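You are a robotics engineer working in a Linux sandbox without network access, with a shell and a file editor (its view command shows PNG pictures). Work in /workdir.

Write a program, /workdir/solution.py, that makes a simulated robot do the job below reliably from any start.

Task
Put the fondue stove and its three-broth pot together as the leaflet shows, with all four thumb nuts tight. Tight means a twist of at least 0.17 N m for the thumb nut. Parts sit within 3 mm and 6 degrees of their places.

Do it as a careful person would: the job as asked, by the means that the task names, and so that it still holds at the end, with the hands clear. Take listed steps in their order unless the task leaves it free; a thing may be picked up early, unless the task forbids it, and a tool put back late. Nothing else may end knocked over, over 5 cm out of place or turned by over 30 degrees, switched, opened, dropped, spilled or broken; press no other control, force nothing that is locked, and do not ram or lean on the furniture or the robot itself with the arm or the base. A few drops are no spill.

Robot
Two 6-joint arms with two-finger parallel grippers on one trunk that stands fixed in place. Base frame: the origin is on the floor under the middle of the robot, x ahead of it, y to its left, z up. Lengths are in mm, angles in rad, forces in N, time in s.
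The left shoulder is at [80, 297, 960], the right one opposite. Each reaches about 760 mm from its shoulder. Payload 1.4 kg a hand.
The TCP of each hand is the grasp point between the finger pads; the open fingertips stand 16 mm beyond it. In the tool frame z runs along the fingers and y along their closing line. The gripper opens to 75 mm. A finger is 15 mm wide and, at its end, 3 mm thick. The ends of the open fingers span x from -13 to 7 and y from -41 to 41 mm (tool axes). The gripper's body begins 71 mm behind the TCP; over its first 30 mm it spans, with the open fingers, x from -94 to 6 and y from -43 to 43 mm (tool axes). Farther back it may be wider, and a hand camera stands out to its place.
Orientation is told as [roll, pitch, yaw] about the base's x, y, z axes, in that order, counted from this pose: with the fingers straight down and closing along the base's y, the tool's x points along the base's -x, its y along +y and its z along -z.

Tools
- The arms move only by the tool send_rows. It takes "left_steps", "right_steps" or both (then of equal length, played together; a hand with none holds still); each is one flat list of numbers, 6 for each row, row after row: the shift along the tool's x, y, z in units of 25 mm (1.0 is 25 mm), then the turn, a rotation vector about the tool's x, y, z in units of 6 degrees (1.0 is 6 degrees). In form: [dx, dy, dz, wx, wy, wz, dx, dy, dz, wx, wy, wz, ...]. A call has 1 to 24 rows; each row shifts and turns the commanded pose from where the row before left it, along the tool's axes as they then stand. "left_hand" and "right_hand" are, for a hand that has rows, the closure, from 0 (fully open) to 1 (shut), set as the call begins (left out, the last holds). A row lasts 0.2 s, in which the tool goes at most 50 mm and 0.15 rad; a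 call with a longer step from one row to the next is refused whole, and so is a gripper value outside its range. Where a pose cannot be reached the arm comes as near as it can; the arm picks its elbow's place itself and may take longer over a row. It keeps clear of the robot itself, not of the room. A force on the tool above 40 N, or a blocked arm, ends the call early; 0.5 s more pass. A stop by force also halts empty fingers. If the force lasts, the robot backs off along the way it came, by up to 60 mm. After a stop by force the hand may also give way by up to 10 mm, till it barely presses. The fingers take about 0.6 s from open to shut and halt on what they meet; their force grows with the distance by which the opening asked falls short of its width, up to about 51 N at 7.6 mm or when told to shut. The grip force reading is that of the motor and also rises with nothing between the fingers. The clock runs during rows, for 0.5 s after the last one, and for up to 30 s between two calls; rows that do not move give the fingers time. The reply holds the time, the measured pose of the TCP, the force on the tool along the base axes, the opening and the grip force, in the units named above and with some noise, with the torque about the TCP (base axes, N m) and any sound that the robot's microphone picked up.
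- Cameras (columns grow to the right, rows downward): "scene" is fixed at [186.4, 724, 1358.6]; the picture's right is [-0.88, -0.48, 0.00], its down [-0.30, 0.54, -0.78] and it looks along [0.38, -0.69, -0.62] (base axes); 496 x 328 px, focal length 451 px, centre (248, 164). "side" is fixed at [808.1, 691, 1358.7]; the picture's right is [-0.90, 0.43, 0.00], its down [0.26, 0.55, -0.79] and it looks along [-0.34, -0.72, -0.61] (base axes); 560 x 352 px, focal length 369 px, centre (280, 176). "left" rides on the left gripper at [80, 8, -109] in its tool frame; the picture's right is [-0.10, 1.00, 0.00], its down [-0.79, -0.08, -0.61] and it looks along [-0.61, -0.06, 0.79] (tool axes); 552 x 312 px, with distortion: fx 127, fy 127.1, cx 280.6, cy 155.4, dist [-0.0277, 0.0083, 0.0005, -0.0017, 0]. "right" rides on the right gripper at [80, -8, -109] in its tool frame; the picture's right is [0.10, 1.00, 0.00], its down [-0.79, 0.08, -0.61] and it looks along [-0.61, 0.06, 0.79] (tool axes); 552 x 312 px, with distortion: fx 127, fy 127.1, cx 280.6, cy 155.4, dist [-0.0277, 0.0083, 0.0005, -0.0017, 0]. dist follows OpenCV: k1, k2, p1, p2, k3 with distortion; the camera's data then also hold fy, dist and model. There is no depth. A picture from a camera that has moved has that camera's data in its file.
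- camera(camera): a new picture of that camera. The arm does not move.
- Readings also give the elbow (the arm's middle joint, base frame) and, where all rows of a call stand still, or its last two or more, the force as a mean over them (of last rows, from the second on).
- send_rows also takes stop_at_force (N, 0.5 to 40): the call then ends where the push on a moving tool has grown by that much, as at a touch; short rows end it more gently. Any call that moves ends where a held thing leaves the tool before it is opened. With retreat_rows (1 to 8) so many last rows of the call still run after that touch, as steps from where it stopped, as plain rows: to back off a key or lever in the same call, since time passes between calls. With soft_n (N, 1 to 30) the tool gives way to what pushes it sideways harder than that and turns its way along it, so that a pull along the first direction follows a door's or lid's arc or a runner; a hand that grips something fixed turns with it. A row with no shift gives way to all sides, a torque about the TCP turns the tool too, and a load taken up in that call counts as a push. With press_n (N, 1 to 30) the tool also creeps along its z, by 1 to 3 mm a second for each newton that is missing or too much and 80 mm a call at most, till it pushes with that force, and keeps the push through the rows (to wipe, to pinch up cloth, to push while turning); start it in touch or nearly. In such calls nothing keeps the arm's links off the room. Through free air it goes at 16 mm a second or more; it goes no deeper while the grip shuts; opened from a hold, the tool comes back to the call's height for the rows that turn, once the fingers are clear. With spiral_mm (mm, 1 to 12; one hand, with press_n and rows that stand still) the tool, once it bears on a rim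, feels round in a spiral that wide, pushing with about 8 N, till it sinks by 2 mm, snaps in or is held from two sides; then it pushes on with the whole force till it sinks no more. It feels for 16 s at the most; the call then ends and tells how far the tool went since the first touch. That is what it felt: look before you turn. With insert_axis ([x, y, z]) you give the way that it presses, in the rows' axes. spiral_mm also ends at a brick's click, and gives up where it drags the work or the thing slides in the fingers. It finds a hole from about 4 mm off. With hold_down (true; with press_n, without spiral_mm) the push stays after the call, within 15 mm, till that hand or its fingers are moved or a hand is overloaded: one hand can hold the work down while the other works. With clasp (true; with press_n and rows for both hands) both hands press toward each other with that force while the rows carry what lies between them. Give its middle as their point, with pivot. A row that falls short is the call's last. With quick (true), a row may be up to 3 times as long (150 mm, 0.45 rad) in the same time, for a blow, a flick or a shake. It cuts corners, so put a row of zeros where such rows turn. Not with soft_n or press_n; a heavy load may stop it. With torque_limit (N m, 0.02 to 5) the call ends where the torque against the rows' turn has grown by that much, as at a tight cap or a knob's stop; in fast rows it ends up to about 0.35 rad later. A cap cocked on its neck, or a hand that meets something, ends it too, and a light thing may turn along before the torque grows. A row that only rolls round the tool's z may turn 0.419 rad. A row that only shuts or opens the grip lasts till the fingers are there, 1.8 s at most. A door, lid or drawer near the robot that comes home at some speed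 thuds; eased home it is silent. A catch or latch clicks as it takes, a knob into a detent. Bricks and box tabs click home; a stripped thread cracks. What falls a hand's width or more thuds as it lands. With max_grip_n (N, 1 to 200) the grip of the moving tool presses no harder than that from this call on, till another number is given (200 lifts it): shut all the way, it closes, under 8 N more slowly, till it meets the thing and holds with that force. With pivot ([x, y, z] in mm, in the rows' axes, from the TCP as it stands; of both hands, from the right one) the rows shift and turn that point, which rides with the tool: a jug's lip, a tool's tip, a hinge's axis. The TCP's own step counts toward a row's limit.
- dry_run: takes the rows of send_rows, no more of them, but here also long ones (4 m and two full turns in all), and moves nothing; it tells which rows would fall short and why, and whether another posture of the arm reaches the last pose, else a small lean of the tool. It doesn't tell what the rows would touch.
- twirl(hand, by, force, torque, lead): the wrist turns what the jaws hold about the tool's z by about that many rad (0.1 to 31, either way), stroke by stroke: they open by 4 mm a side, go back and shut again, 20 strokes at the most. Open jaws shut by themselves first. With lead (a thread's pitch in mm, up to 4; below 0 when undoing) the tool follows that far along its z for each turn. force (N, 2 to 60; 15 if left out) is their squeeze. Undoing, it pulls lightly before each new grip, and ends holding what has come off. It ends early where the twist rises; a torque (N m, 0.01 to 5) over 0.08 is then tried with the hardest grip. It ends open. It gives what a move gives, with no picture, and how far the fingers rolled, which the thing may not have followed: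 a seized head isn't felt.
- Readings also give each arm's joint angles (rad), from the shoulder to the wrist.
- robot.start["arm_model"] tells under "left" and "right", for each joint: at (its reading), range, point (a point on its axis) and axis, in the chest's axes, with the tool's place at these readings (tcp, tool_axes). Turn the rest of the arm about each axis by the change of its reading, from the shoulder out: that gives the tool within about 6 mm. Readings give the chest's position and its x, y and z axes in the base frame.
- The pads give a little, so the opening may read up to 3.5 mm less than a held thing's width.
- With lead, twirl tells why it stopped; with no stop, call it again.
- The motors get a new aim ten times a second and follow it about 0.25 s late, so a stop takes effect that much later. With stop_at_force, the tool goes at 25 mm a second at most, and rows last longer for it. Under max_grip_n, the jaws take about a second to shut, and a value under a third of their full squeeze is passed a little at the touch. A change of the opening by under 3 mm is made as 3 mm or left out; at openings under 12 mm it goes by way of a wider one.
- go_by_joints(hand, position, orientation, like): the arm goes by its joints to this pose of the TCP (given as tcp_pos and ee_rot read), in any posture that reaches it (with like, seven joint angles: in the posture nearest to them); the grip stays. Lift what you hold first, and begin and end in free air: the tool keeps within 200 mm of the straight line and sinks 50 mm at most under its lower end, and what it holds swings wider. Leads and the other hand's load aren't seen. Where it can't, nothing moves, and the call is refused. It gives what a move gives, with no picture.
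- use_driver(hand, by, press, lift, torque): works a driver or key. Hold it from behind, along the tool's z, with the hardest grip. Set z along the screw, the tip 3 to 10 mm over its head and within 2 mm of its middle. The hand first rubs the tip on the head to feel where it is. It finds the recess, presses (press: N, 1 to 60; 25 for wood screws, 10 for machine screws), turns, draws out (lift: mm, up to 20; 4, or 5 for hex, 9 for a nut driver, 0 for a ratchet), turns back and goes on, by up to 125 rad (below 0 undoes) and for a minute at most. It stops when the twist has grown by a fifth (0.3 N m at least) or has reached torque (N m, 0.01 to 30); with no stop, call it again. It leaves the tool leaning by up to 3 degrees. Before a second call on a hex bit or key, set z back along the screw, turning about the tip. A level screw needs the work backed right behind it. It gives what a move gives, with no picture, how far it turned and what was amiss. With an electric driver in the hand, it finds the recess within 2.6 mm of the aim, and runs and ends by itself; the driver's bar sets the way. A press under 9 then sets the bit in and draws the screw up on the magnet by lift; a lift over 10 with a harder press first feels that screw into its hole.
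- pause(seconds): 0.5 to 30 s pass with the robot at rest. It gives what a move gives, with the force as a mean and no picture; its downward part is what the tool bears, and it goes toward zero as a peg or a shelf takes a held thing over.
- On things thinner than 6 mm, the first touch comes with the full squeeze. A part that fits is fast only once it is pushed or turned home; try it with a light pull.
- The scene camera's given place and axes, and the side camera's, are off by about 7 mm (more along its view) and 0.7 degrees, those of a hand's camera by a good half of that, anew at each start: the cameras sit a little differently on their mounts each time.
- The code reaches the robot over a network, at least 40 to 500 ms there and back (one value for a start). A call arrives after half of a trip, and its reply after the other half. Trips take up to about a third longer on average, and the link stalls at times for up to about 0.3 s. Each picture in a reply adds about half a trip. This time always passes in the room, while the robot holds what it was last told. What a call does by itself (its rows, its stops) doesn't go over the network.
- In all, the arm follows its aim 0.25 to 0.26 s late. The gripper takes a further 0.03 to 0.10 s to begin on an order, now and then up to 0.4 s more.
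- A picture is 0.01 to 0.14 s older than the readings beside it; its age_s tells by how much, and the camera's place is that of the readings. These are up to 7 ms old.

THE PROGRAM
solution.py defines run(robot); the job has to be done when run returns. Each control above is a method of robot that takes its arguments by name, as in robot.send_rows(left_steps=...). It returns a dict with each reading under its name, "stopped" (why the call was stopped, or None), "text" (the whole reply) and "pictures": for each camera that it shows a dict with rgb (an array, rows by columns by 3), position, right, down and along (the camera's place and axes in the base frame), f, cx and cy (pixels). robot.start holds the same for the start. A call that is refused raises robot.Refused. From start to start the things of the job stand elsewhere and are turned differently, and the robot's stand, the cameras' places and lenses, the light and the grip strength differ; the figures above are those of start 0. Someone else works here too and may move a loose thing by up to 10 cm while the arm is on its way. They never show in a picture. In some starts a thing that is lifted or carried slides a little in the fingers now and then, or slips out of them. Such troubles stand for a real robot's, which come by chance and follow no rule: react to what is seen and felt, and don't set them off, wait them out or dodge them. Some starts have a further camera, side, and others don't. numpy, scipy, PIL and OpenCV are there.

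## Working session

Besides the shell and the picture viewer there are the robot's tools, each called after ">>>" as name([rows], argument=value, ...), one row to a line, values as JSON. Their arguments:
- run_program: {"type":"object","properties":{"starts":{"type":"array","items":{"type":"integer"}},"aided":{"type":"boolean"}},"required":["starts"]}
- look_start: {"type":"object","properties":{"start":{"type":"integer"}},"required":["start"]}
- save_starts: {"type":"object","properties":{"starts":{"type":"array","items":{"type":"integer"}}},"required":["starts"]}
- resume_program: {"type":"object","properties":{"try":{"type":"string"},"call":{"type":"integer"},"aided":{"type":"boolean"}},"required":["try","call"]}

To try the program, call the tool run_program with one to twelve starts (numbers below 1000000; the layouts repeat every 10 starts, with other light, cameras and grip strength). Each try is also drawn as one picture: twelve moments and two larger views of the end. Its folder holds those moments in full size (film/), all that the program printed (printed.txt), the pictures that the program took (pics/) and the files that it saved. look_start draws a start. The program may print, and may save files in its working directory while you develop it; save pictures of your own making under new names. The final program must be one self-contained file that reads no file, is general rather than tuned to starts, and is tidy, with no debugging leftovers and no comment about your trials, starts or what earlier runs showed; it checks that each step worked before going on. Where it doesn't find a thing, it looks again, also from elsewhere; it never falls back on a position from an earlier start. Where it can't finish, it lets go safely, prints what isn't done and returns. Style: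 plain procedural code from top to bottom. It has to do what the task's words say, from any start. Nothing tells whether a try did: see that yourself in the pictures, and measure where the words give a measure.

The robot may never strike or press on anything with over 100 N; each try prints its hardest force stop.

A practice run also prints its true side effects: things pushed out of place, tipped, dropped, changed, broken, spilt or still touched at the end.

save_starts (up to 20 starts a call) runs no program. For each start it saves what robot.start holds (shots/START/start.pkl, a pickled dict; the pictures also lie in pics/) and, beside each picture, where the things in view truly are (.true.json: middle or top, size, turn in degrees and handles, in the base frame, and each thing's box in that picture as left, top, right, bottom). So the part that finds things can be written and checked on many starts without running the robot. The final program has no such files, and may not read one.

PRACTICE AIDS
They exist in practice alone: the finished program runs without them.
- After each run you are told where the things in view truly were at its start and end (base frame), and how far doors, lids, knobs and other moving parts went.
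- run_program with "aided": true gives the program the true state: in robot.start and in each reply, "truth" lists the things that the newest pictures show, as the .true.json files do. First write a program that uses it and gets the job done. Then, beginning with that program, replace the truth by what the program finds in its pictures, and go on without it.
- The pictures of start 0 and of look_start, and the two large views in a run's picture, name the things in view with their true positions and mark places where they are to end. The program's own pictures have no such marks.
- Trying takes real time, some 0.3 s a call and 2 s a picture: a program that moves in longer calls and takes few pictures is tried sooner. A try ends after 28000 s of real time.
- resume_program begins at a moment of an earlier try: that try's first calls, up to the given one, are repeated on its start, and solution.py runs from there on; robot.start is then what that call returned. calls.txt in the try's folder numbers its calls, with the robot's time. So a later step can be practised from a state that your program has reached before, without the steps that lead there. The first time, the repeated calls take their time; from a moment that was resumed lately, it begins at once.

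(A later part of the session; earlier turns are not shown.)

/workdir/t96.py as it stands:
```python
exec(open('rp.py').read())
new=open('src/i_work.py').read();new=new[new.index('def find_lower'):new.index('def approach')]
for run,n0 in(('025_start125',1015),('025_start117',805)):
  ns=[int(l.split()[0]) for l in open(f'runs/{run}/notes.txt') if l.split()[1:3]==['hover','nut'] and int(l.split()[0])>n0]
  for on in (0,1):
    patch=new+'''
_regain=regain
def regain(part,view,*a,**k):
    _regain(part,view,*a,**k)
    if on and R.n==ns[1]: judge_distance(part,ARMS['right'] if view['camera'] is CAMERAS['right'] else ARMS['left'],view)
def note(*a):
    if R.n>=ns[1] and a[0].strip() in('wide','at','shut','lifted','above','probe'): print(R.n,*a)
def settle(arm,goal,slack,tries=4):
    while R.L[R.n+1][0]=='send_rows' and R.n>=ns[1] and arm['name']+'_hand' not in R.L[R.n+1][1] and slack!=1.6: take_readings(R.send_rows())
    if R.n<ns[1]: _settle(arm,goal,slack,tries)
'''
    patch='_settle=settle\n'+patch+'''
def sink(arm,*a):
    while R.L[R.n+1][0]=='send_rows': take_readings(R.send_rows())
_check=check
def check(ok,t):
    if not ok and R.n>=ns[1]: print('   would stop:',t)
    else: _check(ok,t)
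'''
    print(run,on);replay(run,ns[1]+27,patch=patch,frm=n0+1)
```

```bash
cd /workdir; cat src/i_work.py
```

```text
# ---------------------------------------------------------------- handling parts


def state(part):
    return f"{part['kind']} {part['support']:.2f}/{part['shown']:.0f}"


def find_lower(arm, drop):
    """Takes in that a hand is so much lower than it was believed to be."""
    arm["play"] = arm["play"] @ frame(-drop * tool(arm)[2, :3])


def judge_distance(nut, arm, view):
    """From a hand that is lower than believed a nut seems too far off, but shows too wide. Mends both beliefs."""
    things = scene_for(view)
    edges = expected_edges(view, things, [k for k, thing in enumerate(things) if thing is nut], 1)
    misses, weights = match_edges(view, edges, 2)
    flanks = [(side * edges["outward"] * edges["normal"][:, 0] > 0.85) & (weights > 0.1) for side in (-1, 1)]
    excess = sum(np.median((misses * edges["outward"])[flank]) if flank.sum() > 2 else -np.inf for flank in flanks)
    note("  wide", f"{excess:.2f}")
    if excess > 0.7:
        step = (view["pose"][:3, 3] - middle_of(nut)) * min(excess, 1.8) / np.ptp(edges["pixel"][:, 0])
        nut["offset"] = shifted(nut["offset"], step * [1, 1, 0])
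        find_lower(arm, step[2])


def meets_table_early(arm):
    """Whether the fingertips touch the table while they are believed a few mm above it. Mends that belief."""
    tips = [apply(finger["pose"], finger["shape"][0]["corners"]) for finger in fingers_of(arm)]
    height = np.concatenate(tips)[:, 2].min() - TABLE
    note("  tips", f"{height:.1f}", touching(arm))
    early = touching(arm) and 3.4 < height < 8
    find_lower(arm, early * (height - 1))
    return early


def approach(part, arm, grip, opening):
    """Brings the open fingers round a part, guided by the hand's camera."""
    facts, name = GRIPS[part["kind"]], arm["name"]
    WORLD["tried"].append(pose_of(part) @ grip)
    travel(arm, shifted(pose_of(part) @ grip, UP * 45), opening)
    hover = min(facts["top"] - facts["low"] + 4, 30)
    heights = [hover, 0]
    for height in heights:
        before = pose_of(part)
        unsettle(part, doubts(4, 0, 0, 4) if height else doubts(1, 0, 0, 1))
        view = look(name, WIDE)
        regain(part, view, doubts(5, 0, 0, 5))
        note(" hover", state(part), gap(pose_of(part), before)[[0, 1, 5]] * [1, 1, 1 / DEG])
        check(part["kind"] != "nut" or not turns_out_otherwise(part, view), "a nut doesn't rest the way it seemed to")
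        if absent(part):
            rise(arm, 30)
            look_for(part, arm, view)
            check(False, f"the {part['kind']} was not where it had been")
        if part["kind"] == "tin" and lying(part):
            check(not shows_other_end(part, view), "the tin lies the other way round")
        check(norm(gap(pose_of(part), before) * LEVER) < 40, f"the {part['kind']} has moved")
        flat_nut = part["kind"] == "nut" and not lying(part) and middle_of(part)[2] < TABLE + 9
        if flat_nut and not height:
            judge_distance(part, arm, view)
        goal = shifted(pose_of(part) @ grip, UP * height)
        check(solve(arm, goal, arm["angles"])[1] < 1, f"the {part['kind']} is out of reach")
        glide({name: [goal]}, pace=10)
        if flat_nut and not height and len(heights) < 4 and meets_table_early(arm):
            rise(arm, hover + 15)
            unsettle(part, doubts(6, 0, 0, 0))
            heights += [hover, 0]
            continue
        settle(arm, goal, 2 if height else 1.5, 3)
        check(norm(gap(tool(arm), goal)[:3]) < 6, f"the fingers don't get round the {part['kind']}")
    note(" at", err(inv(grip) @ inv(pose_of(part)) @ tool(arm)))


def grasp(part, arm, grip, opening):
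    width = GRIPS[part["kind"]]["width"]
    approach(part, arm, grip, opening)
    set_jaws(arm, 0)
    arm["held"] = arm["width"]
    note(" width", arm["width"], WORLD["reply"][arm["name"] + "_grasp_force"])
    check(max(width - 5, 0.4) < arm["width"] < width + 4, f"the grip on the {part['kind']} is not right")


def look_at_load(arm, slide, droop=0.2):
    """Looks how the held part sits; it may have slid down between the pads, swung in them or drooped to one side.

    Only a part that reaches far out of the pads swings much, and only one that is held by its wall droops much."""
    part, pose = arm["load"], tool(arm)
    pivot, fair = upright(*pose[:3, 3], bearing(pose[:3, 1]) - 90 * DEG), max(0.35, 0.72 * part["support"])
    swing = 1.3 * DEG * min(1, (norm(part["offset"][:3, 3]) / 55) ** 2)
    doubt = np.array([0.3, 0.1, 1, droop * DEG, swing, 0.3 * DEG])
    unsettle(part, slide * doubt, pivot)
    view = look(arm["name"], WIDE if slide > 1 else (4, 3, 2, 2))
    regain(part, view, doubts(3, 4, 6, 4) if "wall" in GRIPS[part["kind"]] else 4.5 * doubt, pivot, fair)
    return view


def check_hold(part):
    check(part["support"] > 0.22 or part["shown"] < 12, f"the {part['kind']} has slid far in the fingers")


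def sunk(part):
    """How far a part on the stove has to rise to be free of its seat."""
    seat = SEATS[part["kind"]]
    near = norm(middle_of(part)[:2] - middle_of(PARTS[0])[:2]) < 110
    return near * max(0, TABLE + seat["height"] + seat["entry"] - pose_of(part)[2, 3])


def pick(plan):
    """Takes hold of a part as planned and lifts it."""
    part, arm, grip, slant = plan["part"], plan["arm"], plan["grip"], plan.get("slant", 0)
    if "end" in plan:
        reset(part, pose_of(part) @ plan["end"], doubts(4, 0.1, 0.1, 4))
    opening = GRIPS[part["kind"]]["opening"] + 40 * abs(slant)
    grasp(part, arm, inv(pose_of(part)) @ swung(part, grip, slant) @ grip, opening)
    pose = swung(part, grip, slant)
    aside = (inv(tool(arm)) @ pose @ grip)[1, 3]
    part["offset"] = inv(pose_of(part["carrier"])) @ shifted(pose, -aside * tool(arm)[:3, 1])
    unsettle(part, doubts(1 + 5 * abs(slant), 0.2, 0.5, 1 + 3 * lying(part)))
    tips = "wall" in GRIPS[part["kind"]] or on_stove(part)
    view = look(arm["name"], WIDE if lying(part) else (5, 4, 3, 2, 2))
    regain(part, view, doubts(2, tips, 4 * tips, 6), frame(tool(arm)[:3, 3]))
    if not on_stove(part):
        part["came_from"] = pose_of(part)
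    hand_over(part, arm)
    arm["load"], part["seat"] = part, None
    note(" shut", state(part), err(part["offset"] @ grip))
    arm["sag_variance"] += (0.3 * DEG) ** 2
    rise(arm, 35 + sunk(part))
    look_at_load(arm, 1.5, 1.5 if "wall" in GRIPS[part["kind"]] else 0.3)
    note(" lifted", state(part), err(part["offset"] @ grip), arm["width"], WORLD["reply"][arm["name"] + "_ft_force"])
    check_hold(part)


def held_at(part, pose, height=0.0):
    """The TCP's pose with the held part so far above a pose."""
    return shifted(pose, UP * height) @ inv(part["offset"])


def sink(arm, place, depth, slack):
    """Lowers the held part's foot onto a place in small steps, and on till it is stopped or has gone so deep.

    Below the place it is steered only where it is off by more than the slack."""
    foot, owed = pose_of(arm["load"])[:3, 3], 0
    for _ in range(24):
        aside, height = (place - foot)[:2], foot[2] - place[2]
        if owed > 3.2 + np.clip(height - 2, 0, 2.3) or height < -depth:
            break
        if height > 0:
            due = creep(arm, foot, np.r_[0.7 * aside, -np.clip(height + 1.8 - 4 * max(0, norm(aside) - 0.5), 0, 1.8)])
        else:
            due = creep(arm, foot, np.r_[0.7 * unit(aside) * np.clip(norm(aside) - slack, 0, 1.5), -1.8])
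        above, foot = foot, pose_of(arm["load"])[:3, 3]
        owed = 0.75 * owed + (foot - above - due)[2]


def ease(arm):
    """Takes the push off the fingers."""
    glide({arm["name"]: [shifted(tool(arm), UP * 0.3)]}, free=False)


def let_go(arm, opening):
    """Opens the fingers and lifts them away."""
    if arm["load"]:
        hand_over(arm["load"], None)
    arm["load"] = None
    set_jaws(arm, opening)
    arm["sag_variance"] += (0.3 * DEG) ** 2
    rise(arm, 42)


def set_down(arm, spot):
    """Stands or lays the held part at a spot on the table."""
    part = arm["load"]
    travel(arm, held_at(part, spot, 30))
    look_at_load(arm, 1.5)
    glide({arm["name"]: [held_at(part, spot, 5)]}, pace=10)
    settle(arm, held_at(part, spot, 5), 2.5, 2)
    sink(arm, spot[:3, 3] + 8 * UP, 9, 2 if part["kind"] == "nut" else 5)
    ease(arm)
    let_go(arm, GRIPS[part["kind"]]["opening"])
    reset(part, shifted(spot, (pose_of(part) - spot)[:3, 3] * [1, 1, 0]), doubts(3, 0.1, 0.1, 3))
    view = look(arm["name"], WIDE)
    regain(part, view, doubts(5, 0, 0, 5))
    note(" parked", state(part), err(inv(spot) @ pose_of(part)))
    if absent(part):
        look_for(part, arm, view)


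def shove(plan):
    """Pulls a part nearer, or pushes a nut over, with the shut fingertips."""
    part, arm = plan["part"], plan["arm"]
    approach(part, arm, plan["grip"], 3)
    glide({arm["name"]: [shifted(tool(arm), shift) for shift in plan["path"]]}, pace=5, free=False)
    glide({arm["name"]: [shifted(tool(arm), 40 * UP - 0.1 * plan["path"][-1])]}, pace=10, free=False)
    set_jaws(arm, 75)
    look_for(part, arm, look(arm["name"], WIDE))


def stretch_at(places):
    """How far the arms have to reach for the farthest rod, with the base at each of the places."""
    reaches = [norm(places[..., None, :2] + CORNERS - arm["points"][0, :2]) for arm in ARMS.values()]
    return 0.8 * np.min(reaches, 0).max(-1) + 0.2 * np.mean(reaches, (0, -1))


def draw_base():
    """Pulls the base a little nearer by its front rods, if its back rods are hard to reach and the way is free."""
    base, loaded = PARTS[0], list(filter(on_stove, PARTS))
    place, edge = pose_of(base)[:3, 3], apply(pose_of(base), SKINS["base"][SKINS["base"][:, 2] == 0])
    if stretch_at(place) < 635 or WORLD["draws"] > 2:
        return
    shifts = lattice((-42, -30), (0, 30), 3)
    shifts = shifts[norm(shifts) < 43] + (WORLD["first_place"] - place) * [1, 1, 0]
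    swept = edge + np.multiply.outer([0.3, 0.65, 1], shifts)[:, :, None]
    room = room_round(swept.reshape(-1, 3), *loaded).reshape(swept.shape[:3]).min((0, 2))
    gains = (stretch_at(place) - stretch_at(place + shifts)) * (room > 7)
    goal, grips = upright(*place + shifts[gains.argmax()]), {}
    for name, side in SIDES.items() if gains.max() > 15 else ():
        holds = shifted(HOLDS["base"], (-67, 67 * side, 0))
        cost = pick_costs(base, holds)[name] + pose_costs(ARMS[name], goal @ holds, 30, known_parts(*loaded), base, 45)
        cost[side * np.sin(COURSES) > -0.3] = np.inf
        if np.isfinite(cost.min()):
            grips[name] = best_of(holds, cost)
    if len(grips) < 2:
        return
    note("draw base", f"{stretch_at(place):.0f}", err(pose_of(base)), shifts[gains.argmax()])
    WORLD["draws"] += 1
    for name, grip in grips.items():
        grasp(base, ARMS[name], grip, GRIPS["base"]["opening"])
    start = pose_of(base)
    before = {name: tool(arm) for name, arm in ARMS.items()}
    glide({name: [goal @ inv(start) @ pose] for name, pose in before.items()}, pace=4, free=False)
    moved = np.mean([gap(tool(arm), before[name])[:3] for name, arm in ARMS.items()], 0)
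    base["offset"] = shifted(start, moved * [1, 1, 0])
    unsettle(base, doubts(4, 0, 0, 2))
    for arm in ARMS.values():
        ease(arm)
        let_go(arm, GRIPS["base"]["opening"])
        regain(base, look(arm["name"], WIDE), doubts(5, 0, 0, 3))
        rise(arm, 45)
    note(" drawn", state(base), moved, err(pose_of(base)))


# ---------------------------------------------------------------- putting the stove together

# Where a part is tried in turn, in mm along and across the camera's line of sight.
AIMS = [(0, 0), (2, 0), (-2, 0), (0, 1.5), (0, -1.5), (4, 0), (-4, 0)]


def look_at_stove(arm, doubt, pushed=True):
    """Looks where the base has slid to, and how the held part sits.

    At times only its thin rods show; they are faint, so unless it was pushed a poor fit doesn't mean that it moved."""
    base, before = PARTS[0], pose_of(PARTS[0])
    unsettle(base, doubts(doubt, 0, 0, doubt / 2.5))
    view = look_at_load(arm, min(doubt / 2, 1.5)) if arm["load"] else look(arm["name"], WIDE)
    if pushed or base["shown"] > 60 or base["support"] < 0.15:
        regain(base, view, doubts(5, 0, 0, 3))
        if base["shown"] > 30 and absent(base):
            find_near(base, [view])
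            check(base["found"] and norm(gap(pose_of(base), before) * LEVER) < 30, "the base has moved")
    return view


def is_in(part, seat, slack, margin=0):
    """Whether the foot of a part is all round inside the mouth of its seat, and within so many mm of its axis."""
    off, entry = gap(pose_of(part), place_of(seat)), seat["entry"]
    depth = entry - seat["bevel"] - off[2] - min(entry / 12, 1) * seat["rim"] * norm(off[3:5])
    return norm(off[:2]) < slack and depth > min(3.5, 0.55 * (entry - seat["drop"])) + margin


def astray(part, seat):
    """Whether a part lies too far off or too much aslant for a small spiral to find its seat."""
    off = gap(pose_of(part), place_of(seat))
    return norm(off[:2]) > 5.5 or norm(off[3:5]) > 6 * DEG


def take_as_in(part, seat, doubt):
    """Takes in that the foot of a part lies on the axis of its seat."""
    believe(part, place_of(seat), doubts(doubt, 1e3, 1e3, 1e3), named(seat["on"])[0])


def where(part, seat):
    return state(part), gap(pose_of(part), shifted(place_of(seat), UP * seat["entry"])) / [1, 1, 1, DEG, DEG, DEG]


def feed_in(arm, seat, aim):
    """Lowers the held part into its seat's mouth, feeling round if it meets the rim. Tells whether it went in."""
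    part, entry = arm["load"], seat["entry"]
    settle(arm, held_at(part, place_of(seat), entry + 10), 1.3, 3)
    look_at_stove(arm, 1, pushed=False)
    settle(arm, held_at(part, place_of(seat), entry + 9), 1.6, 2)
    sight = bearing(pose_of(part)[:3, 3] - pose_of(CAMERAS[arm["name"]])[:3, 3])
    mouth = place_of(seat)[:3, 3] + rot(UP * sight) @ np.r_[np.multiply(aim, 1 + seat["bevel"] / 3), entry + 1]
    note("  above", *where(part, seat))
    sink(arm, mouth, 1 + min(entry - seat["drop"], 8) + 1.5 * seat["bevel"], seat["play"] + seat["bevel"])
    note("  sunk", *where(part, seat))
    look_at_stove(arm, 1 + seat["bevel"] / 2)
    note(" probe", *where(part, seat))
    if is_in(part, seat, 5.5, seat["margin"]) or astray(part, seat) or seat["bevel"]:
        return is_in(part, seat, 5.5, seat["margin"])
    height = pose_of(part)[2, 3]
    feel_round(arm)
    margin = seat["margin"] * (height - pose_of(part)[2, 3] < 2)
    note("  felt", *where(part, seat))
    unsettle(PARTS[0], doubts(4, 0, 0, 2))
    if is_in(part, seat, 13, margin):
        take_as_in(part, seat, seat["play"] + 0.5)
    look_at_stove(arm, 2.5)
    note(" spiral", *where(part, seat), state(PARTS[0]), err(pose_of(PARTS[0]))[[0, 1, 5]])
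    return is_in(part, seat, 9, margin)


def lower(arm, seat):
    """Lets the held part down in its seat to just above its place. Tells whether it stayed in."""
    part, rest = arm["load"], seat["drop"]
    for stride in (15 if seat["bevel"] else 35, 45, 45, 45):
        height = gap(pose_of(part), place_of(seat))[2]
        if height < rest + 2:
            break
        take_as_in(part, seat, seat["play"] + 0.5)
        goal = held_at(part, place_of(seat), max(rest, height - stride))
        glide({arm["name"]: [goal]}, pace=7, free=False)
        check(gap(tool(arm), goal)[2] < 18 or seat["bevel"], f"the {part['kind']} sticks on its way down")
        if height > 15:
            look_at_stove(arm, 1.5)
        note("  lower", *where(part, seat), WORLD["reply"][arm["name"] + "_ft_force"])
        if seat["bevel"] and (absent(part) or astray(part, seat)):
            return False
    return True


def centre(arm, seat, held):
    """Draws a part that the fingers hold in its seat onto the stove's axis; held is its pose in the tool's frame."""
    goal, foot = apply(pose_of(PARTS[0]), seat["offset"][:3, 3]), (tool(arm) @ held)[:3, 3]
    goal[2] = np.clip(goal[2] + seat["drop"], foot[2] - 1.5, foot[2] + 0.3)
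    inward = (goal - foot)[:2] @ (foot - arm["points"][0])[:2] < 0
    track = [foot - goal]
    for _ in range(6):
        if norm((goal - foot)[:2]) < 0.5 or foot[2] - goal[2] > 0.4 * seat["entry"]:
            break
        creep(arm, foot, np.clip(0.8 * (goal - foot), -2, 2), inward)
        foot = (tool(arm) @ held)[:3, 3]
        track.append(foot - goal)
    note("  centred", seat["kind"], inward, *track)


def insert(arm, seat):
    """Gets the held part into its seat; where it catches, it is tried again close by. Tells whether it is well in."""
    part = arm["load"]
    for aim in AIMS:
        if feed_in(arm, seat, aim) and lower(arm, seat):
            return gap(pose_of(part), place_of(seat))[2] < max(seat["drop"] + 5, seat["entry"] - 10)
        glide({arm["name"]: [shifted(tool(arm), UP * (10 + sunk(part)))]}, pace=5, free=False)
        look_at_stove(arm, 3)
    check(False, f"the {part['kind']} doesn't go into its seat")


def sits(part, seat):
    """Whether a part showed in its seat in the last picture."""
    off = gap(pose_of(part), place_of(seat))
    turn = abs(off[5]) if KINDS[part["kind"]]["period"] else 0
    return (part["shown"] > 4 and part["support"] > 0.35 and norm(off[:2]) < 5 and turn < 4 * DEG
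            and abs(off[2]) < 2.8 and norm(off[3:5]) < min(5 * DEG, 2.4 / seat["rim"]))


def confirm(arm, part, seat, down):
    """Makes sure, if need be from three sides, that a part which was let go sits in its seat."""
    for side in (0, 1, -1):
        unsettle(part, doubts(1, 1.5, 1.5, 2))
        if side:
            go_aside(arm, middle_of(part), side)
        view = look_at_stove(arm, 1.5 + abs(side))
        regain(part, view, doubts(4, 4 if down else 10, 4, 4))
        note(" left", state(part), gap(pose_of(part), place_of(seat)) / [1, 1, 1, DEG, DEG, DEG], state(PARTS[0]), err(pose_of(PARTS[0]))[[0, 1, 5]])
        if sits(part, seat):
            believe(part, place_of(seat), doubts(seat["play"], 0.3, 0.2, 1e3), named(seat["on"])[0])
            part["seat"] = seat
            return
    part["seat"] = None
    if not shows(part, view):
        look_for(part, arm, view)
    check(False, f"the {part['kind']} doesn't sit in its place")


def put(arm, seat):
    """Carries the held part to its seat, lets it down and makes sure that it sits there."""
    part, base = arm["load"], PARTS[0]
    travel(arm, held_at(part, place_of(seat), seat["entry"] + 18))
    look_at_stove(arm, 3, pushed=False)
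    note(" over", state(part), state(base), err(inv(place_of(seat)) @ pose_of(part)))
    check_hold(part)
    down = insert(arm, seat)
    if down and KINDS[part["kind"]]["count"] == 1:
        unsettle(part, doubts(seat.get("blur", 0.8), 0, 0, 0))
        take_as_in(part, seat, 0.8 * seat["play"])
        ease(arm)
        centre(arm, seat, part["offset"])
    else:
        ease(arm)
    let_go(arm, GRIPS[part["kind"]]["opening"])
    hand_over(part, base)
    part["turned"] = 0
    if down:
        unsettle(part, doubts(3, 9, 3, 0))
        believe(part, place_of(seat), doubts(1, 0.1, 0.1, 1e3), base)
    confirm(arm, part, seat, down)


def gauge(parts):
    """Looks at parts on the stove from four sides. Tells how far the farthest lies off its axis."""
    for part in parts:
        unsettle(part, doubts(2, 0, 0, 0))
    for arm in sorted(ARMS.values(), key=lambda arm: norm(tool(arm)[:3, 3] - middle_of(parts[0]))):
        for side in (1, -1):
            go_aside(arm, middle_of(parts[0]), side)
            view = look_at_stove(arm, 1)
            if parts[0]["kind"] == "pot":
                follow_handles(parts[0], view)
            note("  gauge", *[f"{state(part)} {part['offset'][:2, 3]}" for part in parts])
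    return max(norm(part["offset"][:2, 3]) for part in parts)


def true_up(seat):
    """The play in the seats of a stack adds up: shifts it by one of its parts till it is near the stove's axis."""
    parts = named(*seat["stack"])
    part, kind = parts[0], seat["stack"][0]
    while gauge(parts) > seat["limit"] and seat["shifts"] < 3:
        seat["shifts"] += 1
        name, cost = min(pick_costs(part, HOLDS[kind]).items(), key=lambda pair: pair[1].min())
        if not np.isfinite(cost.min()):
            break
        arm, grip, offset = ARMS[name], best_of(HOLDS[kind], cost), part["offset"]
        note("true up", kind, name, f"{cost.min():.1f}")
        grasp(part, arm, grip, GRIPS[kind]["opening"])
        held = inv(tool(arm)) @ pose_of(PARTS[0]) @ offset
        held[1, 3] -= (held @ grip)[1, 3]
        centre(arm, next(other for other in WORLD["seats"] if other["kind"] == kind), held)
        shift = (inv(pose_of(PARTS[0])) @ tool(arm) @ held - offset)[:3, 3] * [1, 1, 0]
        part["offset"] = offset
        for other in parts:
            other["offset"] = shifted(other["offset"], shift)
        let_go(arm, GRIPS[kind]["opening"])
        confirm(arm, filled_by(seat), seat, True)
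    twist = gap(pose_of(part), place_of(seat))[5] if KINDS[kind]["period"] else 0
    if abs(twist) > 4.3 * DEG:
        part["seat"] = None
        check(False, f"the {kind} is turned too far")
    for other in WORLD["seats"]:
        other["offset"] = other["offset"] @ upright(0, 0, 0, twist / 2 * (other["on"] == kind))


def look_at_nut(arm, nut):
    """Looks how far down its rod a nut is, and seeks it if it isn't there."""
    unsettle(nut, doubts(0, 0.5, 0, 0))
    view = look_at_stove(arm, 2)
    note("  seen", f"{nut['turned']:.1f}", state(nut), err(nut["offset"])[:3], state(PARTS[0]), err(pose_of(PARTS[0]))[[0, 1, 5]])
    if absent(nut) and nut["turned"] < 2:
        rise(arm, 40)
        regain(nut, look_at_stove(arm, 3), doubts(1, 2, 1, 0))
        if absent(nut):
            nut["seat"] = None
            look_for(nut, arm, view)
        check(False, "a nut doesn't show on its rod")


def arc(nut, grip, start, end, step):
    """The TCP's poses as it goes clockwise round a nut, from the angle start to end, sinking a little."""
    angles = np.linspace(start, end, int(abs(end - start) / step) + 2)[1:]
    return [turning_pose(nut) @ upright(0, 0, 0.5 - 0.5 * angle, -angle) @ grip for angle in angles]


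def tighten(nut):
    """Runs a nut down its thread, stroke by stroke, till its twist stops slow strokes again and again."""
    plan = best_strokes(nut)
    check(np.isfinite(plan["cost"]), "no hand can turn a nut")
    arm, grip, name = plan["arm"], plan["grip"], plan["arm"]["name"]
    note("tighten", name, f"span {plan['span'] / DEG:.0f} tilt {180 - lean_of(grip) / DEG:.0f} cost {plan['cost']:.1f}")
    WORLD["tried"].append(turning_pose(nut) @ grip)
    travel(arm, shifted(turning_pose(nut) @ grip, UP * 33), 38)
    unseen, angle, stops = np.inf, 0, 0
    while stops < (3 if nut["turned"] > 5.5 else 6):
        if nut["turned"] > 10:
            nut["seat"] = None
            check(False, "a nut doesn't get tight")
        if unseen > 100 * DEG or stops:
            look_at_nut(arm, nut)
            unseen = 0
        way_back = arc(nut, grip, angle, 0, 7.5 * DEG)
        glide({name: way_back}, pace=40 if angle else 10)
        settle(arm, way_back[-1], 2, 3)
        check(norm(gap(tool(arm), way_back[-1])[:3]) < 5, "the fingers don't get round a nut")
        set_jaws(arm, 20 if nut["turned"] < 5.5 else 0)
        check(21 < arm["width"] < 29, "the fingers miss a nut")
        before, step = tool(arm), 1.5 if stops else 4 if nut["turned"] > 5.5 else 7
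        twist = TWIST if nut["turned"] < 7.5 else SLIPPING_TWIST
        stopped = glide({name: arc(nut, grip, 0, plan["span"], step * DEG)}, pace=40, free=False, torque_limit=twist)
        angle = -gap(tool(arm), before)[5]
        note("  stroke", f"{angle / DEG:.0f}", arm["width"], WORLD["reply"][name + "_grasp_force"], WORLD["reply"][name + "_moment"][2], WORLD["reply"][name + "_ft_force"])
        stops = (stops + 1 if angle < 25 * DEG else 1) if stopped else 0
        unseen += angle
        nut["turned"] += angle / (2 * np.pi)
        nut["offset"][2, 3] = max(nut["offset"][2, 3] - angle / (2 * np.pi), NUT_DOWN)
        set_jaws(arm, 38)
    rise(arm, 40)
    look_at_nut(arm, nut)
    note(" tight", f"{nut['turned']:.2f}", state(nut), err(nut["offset"])[:3])
    check(nut["offset"][2, 3] < NUT_DOWN + 2.5, "a nut is stuck on its thread")


def at_hand(seat):
    """The parts that could still go into a seat."""
    return [part for part in named(seat["kind"]) if part["found"] and not part["seat"]]


def advance(seat):
    """Does the next thing toward filling a seat: fits a part, or first makes that possible."""
    parts = at_hand(seat)
    parts = [part for part in parts if on_stove(part)] or [part for part in parts if not lying(part)] or parts
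    check(parts, f"no {seat['kind']} is to be seen")
    plan = best_move(parts, seat)
    if plan["cost"] > 14:
        plan = cheapest([plan, best_clearing(parts, seat, 29 if np.isfinite(plan["cost"]) else 75)])
    if not np.isfinite(plan["cost"]):
        for part in parts:
            if not on_stove(part):
                look_for(part, nearest_arm(middle_of(part)))
        check(False, f"no grip takes the {seat['kind']} to its place")
    note(plan["move"], plan["part"]["kind"], plan["goal"][:3, 3] if "goal" in plan else plan["path"][-1], plan["arm"]["name"], f"cost {plan['cost']:.1f} tilt {180 - lean_of(plan['grip']) / DEG:.0f}", f"slant {plan['slant'] / DEG:.0f}" if "slant" in plan else "")
    if plan["move"] == "shove":
        shove(plan)
    elif plan["move"] == "park":
        pick(plan)
        set_down(plan["arm"], plan["goal"])
    else:
        base = pose_of(PARTS[0])
        seat["offset"] = inv(base) @ frame(apply(base, seat["offset"][:3, 3]), plan["goal"][:3, :3])
        pick(plan)
        put(plan["arm"], seat)


def free_hands():
    """Puts down what is still held, looks for what has slipped out, and takes the fingers away from the parts."""
    for arm in ARMS.values():
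        part = arm["load"]
        if holding(arm):
            rise(arm, 45 + sunk(part))
            set_down(arm, best_parking(arm))
            if PARTS[0]["found"]:
                go_aside(arm, middle_of(PARTS[0]), SIDES[arm["name"]])
                look_at_stove(arm, 5)
        elif part:
            hand_over(part, None)
            arm["load"], part["found"] = None, False
            rise(arm, 40)
            set_jaws(arm, 75)
            look_for(part, arm, look(arm["name"], WIDE))
        elif arm["opening"] < 75 and tool(arm)[2, 3] < TABLE + 240:
            ease(arm)
            let_go(arm, max(arm["opening"], min(arm["width"] + 16, 75)))


def filled_by(seat):
    return next((part for part in PARTS if part["seat"] is seat and part["found"]), None)


def fill(seat):
    """Gets a seat filled, and a nut tight, in spite of mishaps. Tells whether that worked."""
    calm, vain_searches = True, 0
    for _ in range(14):
        try:
            if not calm:
                free_hands()
            review()
            search()
            calm, vain_searches = True, vain_searches + bool(missing(seat["kind"]))
            if vain_searches > 4 and not at_hand(seat) and not filled_by(seat):
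                break
            if not any(leg["seat"] for leg in named("leg")):
                draw_base()
            if not filled_by(seat):
                advance(seat)
            if filled_by(seat):
                if seat["kind"] == "nut":
                    tighten(filled_by(seat))
                if "stack" in seat:
                    true_up(seat)
                WORLD["tried"].clear()
                return True
        except Exception as trouble:
            print(f"Trouble with the {seat['kind']}: {trouble}")
            note("TROUBLE", trouble, "" if isinstance(trouble, RuntimeError) else _tb.format_exc()[-600:])
            calm = False
    return False


def list_seats():
    return [{"bevel": 0, "margin": 0, "drop": 0.08 * facts["entry"], **facts, "kind": kind, "done": False, "shifts": 0,
             "offset": upright(*spot, facts["height"], facts.get("yaw", 0))}
            for kind, facts in SEATS.items() for spot in (CORNERS if KINDS[kind]["count"] > 1 else [(0, 0)])]


def assemble():
    for seat in WORLD["seats"]:
        seat["done"] = seat["done"] or fill(seat)
        if not seat["done"]:
            break
```

```bash
cd /workdir; export OMP_NUM_THREADS=1 OPENBLAS_NUM_THREADS=1; sed -i 's/for run,n0 in/for rn,n0 in/; s/runs\/{run}/runs\/{rn}/; s/print(run,on);replay(run,/print(rn,on);replay(rn,/' t96.py; cat rp.py; time timeout 500 python t96.py
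```

```text
# exec(open('rp.py').read()); replay(run, upto) : replays a run's own program from its last checkpoint till call upto (exclusive)
import pickle,glob,os,re,sys,time
def _loadlog(run):
    L=pickle.load(open(f'runs/{run}/log.pkl','rb'))
    F={c:sorted(glob.glob(f'runs/{run}/pics/*_{c}.png'),key=lambda f:int(os.path.basename(f).split('_')[0])) for c in('left','right','scene','side')}
    for name,k,r in L:
        for c,p in r.get('pictures',{}).items(): p['file']=F[c].pop(0)
    return L
class _R:
    Refused=RuntimeError
    def __init__(s,L,n,upto,each): s.L,s.n,s.upto,s.each=L,n,upto,each;s.start=L[0][2]
    def __getattr__(s,name):
        def f(**k):
            s.n+=1
            if s.each: s.each(s.n,name,k)
            if s.n>=s.upto or s.L[s.n][0]!=name: raise SystemExit(s.n)
            r=s.L[s.n][2]
            for p in r.get('pictures',{}).values(): p['rgb']=cv2.imread(p['file'])[...,::-1]
            return r
        return f
def replay(run,upto,each=None,patch='',frm=None):
    global R
    exec(open(f'runs/{run}/solution.py').read().split('# ---- development wrapper')[0]+'\nimport traceback as _tb\ndef err(P): return np.r_[P[:3, 3], rotvec(P) / DEG]\ndef note(*a): pass\n'+patch,globals())
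    np.set_printoptions(precision=1,suppress=True,linewidth=170)
    L=_loadlog(run);n=max(k for k in (int(re.search(r'state_(\d+)',f)[1]) for f in glob.glob(f'runs/{run}/state_*.pkl')) if k<(frm or upto))
    w,a,c,p=pickle.load(open(f'runs/{run}/state_{n}.pkl','rb'));R=_R(L,n,upto,each);WORLD.clear();WORLD.update(w,robot=R,reply=L[n][2]);ARMS.update(a);CAMERAS.update(c);PARTS[:]=p
    try: assemble()
    except SystemExit as e:
        if e.code!=upto: print('replay diverged at',e.code)
025_start125 0
1021  at [-3.5 -0.1 -3.9 -0.1 -0.1  0.1]
1023  shut nut 0.59/30 [ 2.2  0.6  3.7  0.2  0.2 -0. ]
1025  lifted nut 0.86/32 [1.2 0.7 3.7 0.2 0.4 0. ] 23.6 [2.0, 1.1, -2.6]
1030   above nut 0.91/23 [ 0.8 -1.1 10.5 -0.   0.2 -0.4]
1042  probe nut 0.81/27 [ 2.1  0.7 -2.6  0.5  1.5 -0.3]
025_start125 1
1019   wide 1.47
   would stop: the fingers don't get round the nut
1021  at [-8.4 -0.3  4.7 -0.1 -0.1  0.1]
1023  shut nut 0.89/36 [ 5.   1.9 -3.   7.3  0.2  7.2]
1025  lifted nut 0.92/34 [ 4.4  1.9 -3.7  7.3  0.1  7.2] 23.6 [2.0, 1.1, -2.6]
1030   above nut 0.80/27 [ -5.6  -6.9  13.5   0.4  -0.  -10.6]
1042  probe nut 0.73/26 [ -4.3  -5.3   0.5   1.    1.3 -10.4]
replay diverged at 1044
025_start117 0
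Trouble with the nut: the nut was not where it had been
812  at [ 0.3  0.4 -0.7  0.  -0.1 -0.2]
814  shut nut 1.00/30 [ 0.9  0.3  0.  -0.1  0.4  0. ]
816  lifted nut 0.98/22 [ 1.   0.3 -0.2 -0.1  0.4 -0. ] 23.7 [0.6, 1.9, -2.5]
822   above nut 0.92/18 [ 0.3 -1.4  8.   0.2 -0.2 -0.1]
832  probe nut 0.98/18 [ 4.   0.3 -0.2  0.3 -0.5 -0.1]
025_start117 1
Trouble with the nut: the nut was not where it had been
811   wide 1.14
   would stop: the fingers don't get round the nut
812  at [-3.2  0.6  5.3  0.  -0.1 -0.2]
814  shut nut 0.97/33 [ 4.4 -0.  -5.4 -0.1  0.5  0. ]
816  lifted nut 0.87/25 [ 4.3  0.  -5.4 -0.2  0.5  0.1] 23.7 [0.6, 1.9, -2.5]
822   above nut 0.85/22 [-4.9 -2.3  8.5  0.2 -0.1 -0.1]
832  probe nut 0.91/22 [-1.  -0.6  0.2  0.3 -0.4 -0.1]
real	1m2.589s
user	1m0.023s
sys	0m1.881s
```

```bash
cd /workdir; diff -r src_v11 src; cat t13.py; cat t69.py; cat mk.sh
```

```text
diff -r src_v11/b2_kinds.py src/b2_kinds.py
39a40
> # margin: how much deeper than other parts it has to show, to count as in though it wasn't felt to sink;
50c51
<     "nut": dict(on="base", height=114, entry=5, rim=3, play=0.2),
---
>     "nut": dict(on="base", height=114, entry=5, rim=3, play=0.2, margin=1),
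diff -r src_v11/g_plan.py src/g_plan.py
161a162,168
> def hidden(part, poses):
>     """Whether, at each of the TCP's poses, what stands on the base would hide a part from the hand's camera."""
>     things = [{**other, "pose": pose_of(other)} for other in known_parts(part, PARTS[0]) if on_stove(other)]
>     sights = poses[..., :3, :3] @ (CAMERA_PLACE * [1, 0, 1]) + poses[..., :3, 3] - middle_of(part)
>     return trace(things, middle_of(part), unit(sights).reshape(-1, 3))[0].reshape(sights.shape[:-1]) < norm(sights)
> 
> 
167a175,176
>     if part["kind"] == "nut" and not on_stove(part):
>         extra += 6 * hidden(part, shifted(poses, 15 * UP)) + 4 * hidden(part, shifted(poses, 45 * UP))
373a383
>         plans += pushes(nut, middle_of(nut) - 17 * way + 8 * UP, [0 * UP, 28 * way + UP], extra + 4)
diff -r src_v11/h_survey.py src/h_survey.py
73c73
<     note("  regain", part["kind"], f"{least:.2f} {part['support']:.2f}")
---
>     note("  regain", part["kind"], f"{wanted:.2f} {part['support']:.2f}")
147c147
<     """Takes a hand to where its camera sees a place from above and from one side."""
---
>     """Takes a hand to where its camera sees a place from above and from one side; it stays over the parts' patch."""
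151a152
>     spot[1] = np.clip(spot[1], WORLD["patch"][0][1] + 120, WORLD["patch"][1][1] - 40)
164a166,169
> def nearest_arm(place):
>     return min(ARMS.values(), key=lambda arm: norm(place - arm["points"][0]))
> 
> 
170c175
<             look_for(part, min(ARMS.values(), key=lambda arm: norm(middle_of(part) - arm["points"][0])))
---
>             look_for(part, nearest_arm(middle_of(part)))
diff -r src_v11/i_work.py src/i_work.py
8a9,37
> def find_lower(arm, drop):
>     """Takes in that a hand is so much lower than it was believed to be."""
>     arm["play"] = arm["play"] @ frame(-drop * tool(arm)[2, :3])
> 
> 
> def judge_distance(nut, arm, view):
>     """From a hand that is lower than believed a nut seems too far off, but shows too wide. Mends both beliefs."""
>     things = scene_for(view)
>     edges = expected_edges(view, things, [k for k, thing in enumerate(things) if thing is nut], 1)
>     misses, weights = match_edges(view, edges, 2)
>     flanks = [(side * edges["outward"] * edges["normal"][:, 0] > 0.85) & (weights > 0.1) for side in (-1, 1)]
>     excess = sum(np.median((misses * edges["outward"])[flank]) if flank.sum() > 2 else -np.inf for flank in flanks)
>     note("  wide", f"{excess:.2f}")
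>     if excess > 0.7:
>         step = (view["pose"][:3, 3] - middle_of(nut)) * min(excess, 1.8) / np.ptp(edges["pixel"][:, 0])
>         nut["offset"] = shifted(nut["offset"], step * [1, 1, 0])
>         find_lower(arm, step[2])
> 
> 
> def meets_table_early(arm):
>     """Whether the fingertips touch the table while they are believed a few mm above it. Mends that belief."""
>     tips = [apply(finger["pose"], finger["shape"][0]["corners"]) for finger in fingers_of(arm)]
>     height = np.concatenate(tips)[:, 2].min() - TABLE
>     note("  tips", f"{height:.1f}", touching(arm))
>     early = touching(arm) and 3.4 < height < 8
>     find_lower(arm, early * (height - 1))
>     return early
> 
> 
14c43,45
<     for height in (min(facts["top"] - facts["low"] + 4, 30), 0):
---
>     hover = min(facts["top"] - facts["low"] + 4, 30)
>     heights = [hover, 0]
>     for height in heights:
27a59,61
>         flat_nut = part["kind"] == "nut" and not lying(part) and middle_of(part)[2] < TABLE + 9
>         if flat_nut and not height:
>             judge_distance(part, arm, view)
30a65,69
>         if flat_nut and not height and len(heights) < 4 and meets_table_early(arm):
>             rise(arm, hover + 15)
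>             unsettle(part, doubts(6, 0, 0, 0))
>             heights += [hover, 0]
>             continue
211,212c250,253
< def look_at_stove(arm, doubt):
<     """Looks where the base has slid to, and how the held part sits."""
---
> def look_at_stove(arm, doubt, pushed=True):
>     """Looks where the base has slid to, and how the held part sits.
> 
>     At times only its thin rods show; they are faint, so unless it was pushed a poor fit doesn't mean that it moved."""
216,219c257,261
<     regain(base, view, doubts(5, 0, 0, 3))
<     if base["shown"] > 30 and absent(base):
<         find_near(base, [view])
<         check(base["found"] and norm(gap(pose_of(base), before) * LEVER) < 30, "the base has moved")
---
>     if pushed or base["shown"] > 60 or base["support"] < 0.15:
>         regain(base, view, doubts(5, 0, 0, 3))
>         if base["shown"] > 30 and absent(base):
>             find_near(base, [view])
>             check(base["found"] and norm(gap(pose_of(base), before) * LEVER) < 30, "the base has moved")
223c265
< def is_in(part, seat, slack):
---
> def is_in(part, seat, slack, margin=0):
227c269
<     return norm(off[:2]) < slack and depth > min(3.5, 0.55 * (entry - seat["drop"]))
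---
>     return norm(off[:2]) < slack and depth > min(3.5, 0.55 * (entry - seat["drop"])) + margin
249c291
<     look_at_stove(arm, 1)
---
>     look_at_stove(arm, 1, pushed=False)
258,259c300,302
<     if is_in(part, seat, 5.5) or astray(part, seat) or seat["bevel"]:
<         return is_in(part, seat, 5.5)
---
>     if is_in(part, seat, 5.5, seat["margin"]) or astray(part, seat) or seat["bevel"]:
>         return is_in(part, seat, 5.5, seat["margin"])
>     height = pose_of(part)[2, 3]
260a304
>     margin = seat["margin"] * (height - pose_of(part)[2, 3] < 2)
263c307
<     if is_in(part, seat, 13):
---
>     if is_in(part, seat, 13, margin):
267c311
<     return is_in(part, seat, 9)
---
>     return is_in(part, seat, 9, margin)
271c315
<     """Lets the held part down in its seat to just above its place, or till it binds. Tells whether it stayed in."""
---
>     """Lets the held part down in its seat to just above its place. Tells whether it stayed in."""
280,281c324
<         if gap(tool(arm), goal)[2] > 18 and not seat["bevel"]:
<             break
---
>         check(gap(tool(arm), goal)[2] < 18 or seat["bevel"], f"the {part['kind']} sticks on its way down")
347c390
<     look_at_stove(arm, 3)
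---
>     look_at_stove(arm, 3, pushed=False)
481c524,528
<     check(np.isfinite(plan["cost"]), f"no grip takes the {seat['kind']} to its place")
---
>     if not np.isfinite(plan["cost"]):
>         for part in parts:
>             if not on_stove(part):
>                 look_for(part, nearest_arm(middle_of(part)))
>         check(False, f"no grip takes the {seat['kind']} to its place")
501a549,551
>             if PARTS[0]["found"]:
>                 go_aside(arm, middle_of(PARTS[0]), SIDES[arm["name"]])
>                 look_at_stove(arm, 5)
548c598
<     return [{"bevel": 0, "drop": 0.08 * facts["entry"], **facts, "kind": kind, "done": False, "shifts": 0,
---
>     return [{"bevel": 0, "margin": 0, "drop": 0.08 * facts["entry"], **facts, "kind": kind, "done": False, "shifts": 0,
import re,traceback as _tb
exec(open('dev.py').read())
O=[]
def err(P): return P[:2,3]
def print_(*a): pass
def note(*a): O.append(' '.join(str(np.round(x).astype(int)) if isinstance(x,np.ndarray) else str(x) for x in a).replace('cost ','').replace('tilt ','t').replace('right','R').replace('left','L'))
def elbow(arm,P): return solve(arm,P)[0][2]/DEG
def pick(plan):
    O[-1]+=' e%.0f/%.0f'%(elbow(plan['arm'],pose_of(plan['part'])@plan['grip']),elbow(plan['arm'],plan['goal']@plan['grip']))
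    plan['arm']['load_']=plan['part']
def put(arm,seat): arm['load_'].update(carrier=PARTS[0],offset=seat['offset'].copy(),seat=seat)
def set_down(arm,spot): arm['load_'].update(offset=spot)
def shove(plan): plan["part"]["offset"]=shifted(plan["part"]["offset"],plan["path"][-1]*[.9,.9,0])
def tighten(nut):
    p=best_strokes(nut);O.append(f"[{p['arm']['name'][0]} span {p['span']/DEG:.0f} t{np.arccos(-p['grip'][2,2])/DEG:.0f} c{p['cost']:.1f} e{min(elbow(p['arm'],P) for P in arc(nut,p['grip'],0,p['span'],.1)+[turning_pose(nut)@p['grip']]):.0f}]" if np.isfinite(p['cost']) else '[NONE]')
def free_hands(): pass
def search(): pass
def review(): pass
def true_up(seat): pass
def grasp(part,arm,grip,op):
    part['offset']=shifted(part['offset'],np.array([float(x) for x in O[-1].split('[')[-1][:-1].split()]));raise RuntimeError('')
def setup(i):
    R=Replay([(0,0,pickle.load(open(f'shots/{i}/start.pkl','rb')))]);connect(R);start_tracking(R.start);O.clear()
    for k,P in truth(i): PARTS.append(enlist(dict(kind=k,shape=SHAPES[k],carrier=None,offset=P,found=True,seat=None),np.zeros(6)))
    pts=np.concatenate([apply(pose_of(p),SKINS[p['kind']]) for p in PARTS]);WORLD.update(patch=(pts.min(0),pts.max(0)),hull=ConvexHull(pts[:,:2]).equations)
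    WORLD.update(seats=list_seats(), tried=[], draws=0, first_place=pose_of(PARTS[0])[:3, 3])
    if len(named('nut'))<4: WORLD['seats'].pop(13)
if __name__=='__main__':
  for i in map(int,sys.argv[1:]):
    t0=time.time();setup(i);_p=print;print=print_;assemble();print=_p
    print(i,'| '.join(re.sub(r'^fit (\w\w\w)\w* \[.*?\]',r'\1',o) for o in O),f'{time.time()-t0:.0f}s',flush=True)
# t69.py state.pkl [file]: smoke test on an ideal, blind robot
import sys,pickle,copy,numpy as np,traceback
from scipy.spatial.transform import Rotation
src=open(sys.argv[2] if len(sys.argv)>2 else 'solution.py').read().replace("_pickle.dump","(lambda *a:0)").replace("open(f'state_{len(_LOG) - 1 + _BASE}.pkl', 'wb')","0").replace("open(f'fn_{len(_LOG) - 1 + _BASE}.pkl', 'wb')","0")
G={};exec(compile(src,'solution.py','exec'),G);globals().update({k:v for k,v in G.items() if not k.startswith('__')})
w,a,c,p=pickle.load(open(sys.argv[1],'rb'));WORLD.update(w);ARMS.update(a);CAMERAS.update(c);PARTS[:]=p
for q in PARTS: q['shape']=SHAPES[q['kind']]
for s in WORLD['seats']: s.update(SEATS[s['kind']],shifts=0)
G['DEAD_BANDS'][:]=0
for arm in ARMS.values(): arm['sag'][:]=0;arm['adrift']=True
rng=np.random.default_rng(0)
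class Fake:
    Refused=KeyError
    def __init__(s): s.P={n:forward(A,A['angles'])[0] for n,A in ARMS.items()};s.w={n:75 for n in ARMS};s.k=0
    def reply(s,stopped=None):
        r=dict(stopped=stopped,text='')
        for n,A in ARMS.items():
            q=inverse(A,s.P[n],A['angles'])[0]
            r.update({n+'_tcp_pos':s.P[n][:3,3],n+'_ee_rot':Rotation.from_matrix(s.P[n][:3,:3]@FINGERS_DOWN.T).as_euler('xyz'),n+'_joint angles':np.insert(q,2,0),n+'_gripper_width':s.w[n],n+'_ft_force':[0,0,0],n+'_moment':[0,0,0],n+'_grasp_force':0})
        return r
    def go_by_joints(s,hand,position,orientation,like): s.P[hand]=frame(position,Rotation.from_euler('xyz',orientation).as_matrix()@FINGERS_DOWN);return s.reply()
    def send_rows(s,**k):
        for n,A in ARMS.items():
            if 'torque_limit' in k and any(q.get('turned',0)>6 and norm(middle_of(q)-tool(A)[:3,3])<20 for q in named('nut')): return s.reply('torque')
            for r in np.reshape(k.get(n+'_steps',[]),(-1,6)): s.P[n]=s.P[n]@frame(r[:3]*25,rot(r[3:]*6*DEG))
            if n+'_hand' in k:
                o=75*(1-k[n+'_hand']);P=tool(A)[:3,3]
                near=min(PARTS,key=lambda q:norm(apply(pose_of(q),SKINS[q['kind']])-P).min()+(20 if 'wall' not in GRIPS[q['kind']] and q['kind']!='base' and norm(middle_of(q)[:2]-P[:2])>22 and not lying(q) else 0)-25*(q is WORLD.get('target')))
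                s.w[n]=max(o,GRIPS[near['kind']]['width']) if o in(0,) or abs(o-20)<.1 and near['kind']=='nut' else o
        return s.reply()
_ap=G['approach']
def ap(part,*a): WORLD['target']=part;_ap(part,*a);WORLD['target']=part
G['approach']=ap
def look(name,*a):
    for q in PARTS: q.update(support=.9,shown=50)
    return {}
_g=G['gauge']
def g(parts):
    r=_g(parts);s=due_seat()
    if not s['shifts']:
        for q in parts: q['offset']=shifted(q['offset'],np.array([2.5,1,0]))
        return 3
    return r
G.update(look=look,regain=lambda *a,**k:None,gauge=g,note=lambda *a:print(*a) if not str(a[0]).startswith(' ') or 'centred' in a[0] else None,truth_near=lambda *a:None,look_for=lambda part,*a:reset(part,shifted(STANDING,middle_of(part)*[1,1,0]),doubts(1,0,0,1)))
if '_LOG' in G: G['_LOG'].append(('start',{},{}))
WORLD['robot']=Fake();take_readings(WORLD['robot'].reply())
G['assemble']();G['withdraw']();print([s['kind'] for s in WORLD['seats'] if not s['done']])
# mk.sh [run file] [state file to resume from]
cd /workdir; cat src/*.py ${1:-z_run.py} devlog.py > solution.py
if [ -n "$2" ]; then python - "$2" <<'PY'
import sys,base64,zlib,re
f=sys.argv[1];s=open('solution.py').read()
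open('solution.py','w').write(s.replace('#STATE',"_BASE = %s; _STATE = %r"%(re.search(r'state_(\d+)',f)[1],base64.b64encode(zlib.compress(open(f,'rb').read())).decode())))
PY
fi
python -m pyflakes solution.py 2>/dev/null | grep -v redefinition | head; python -c "import solution"
```

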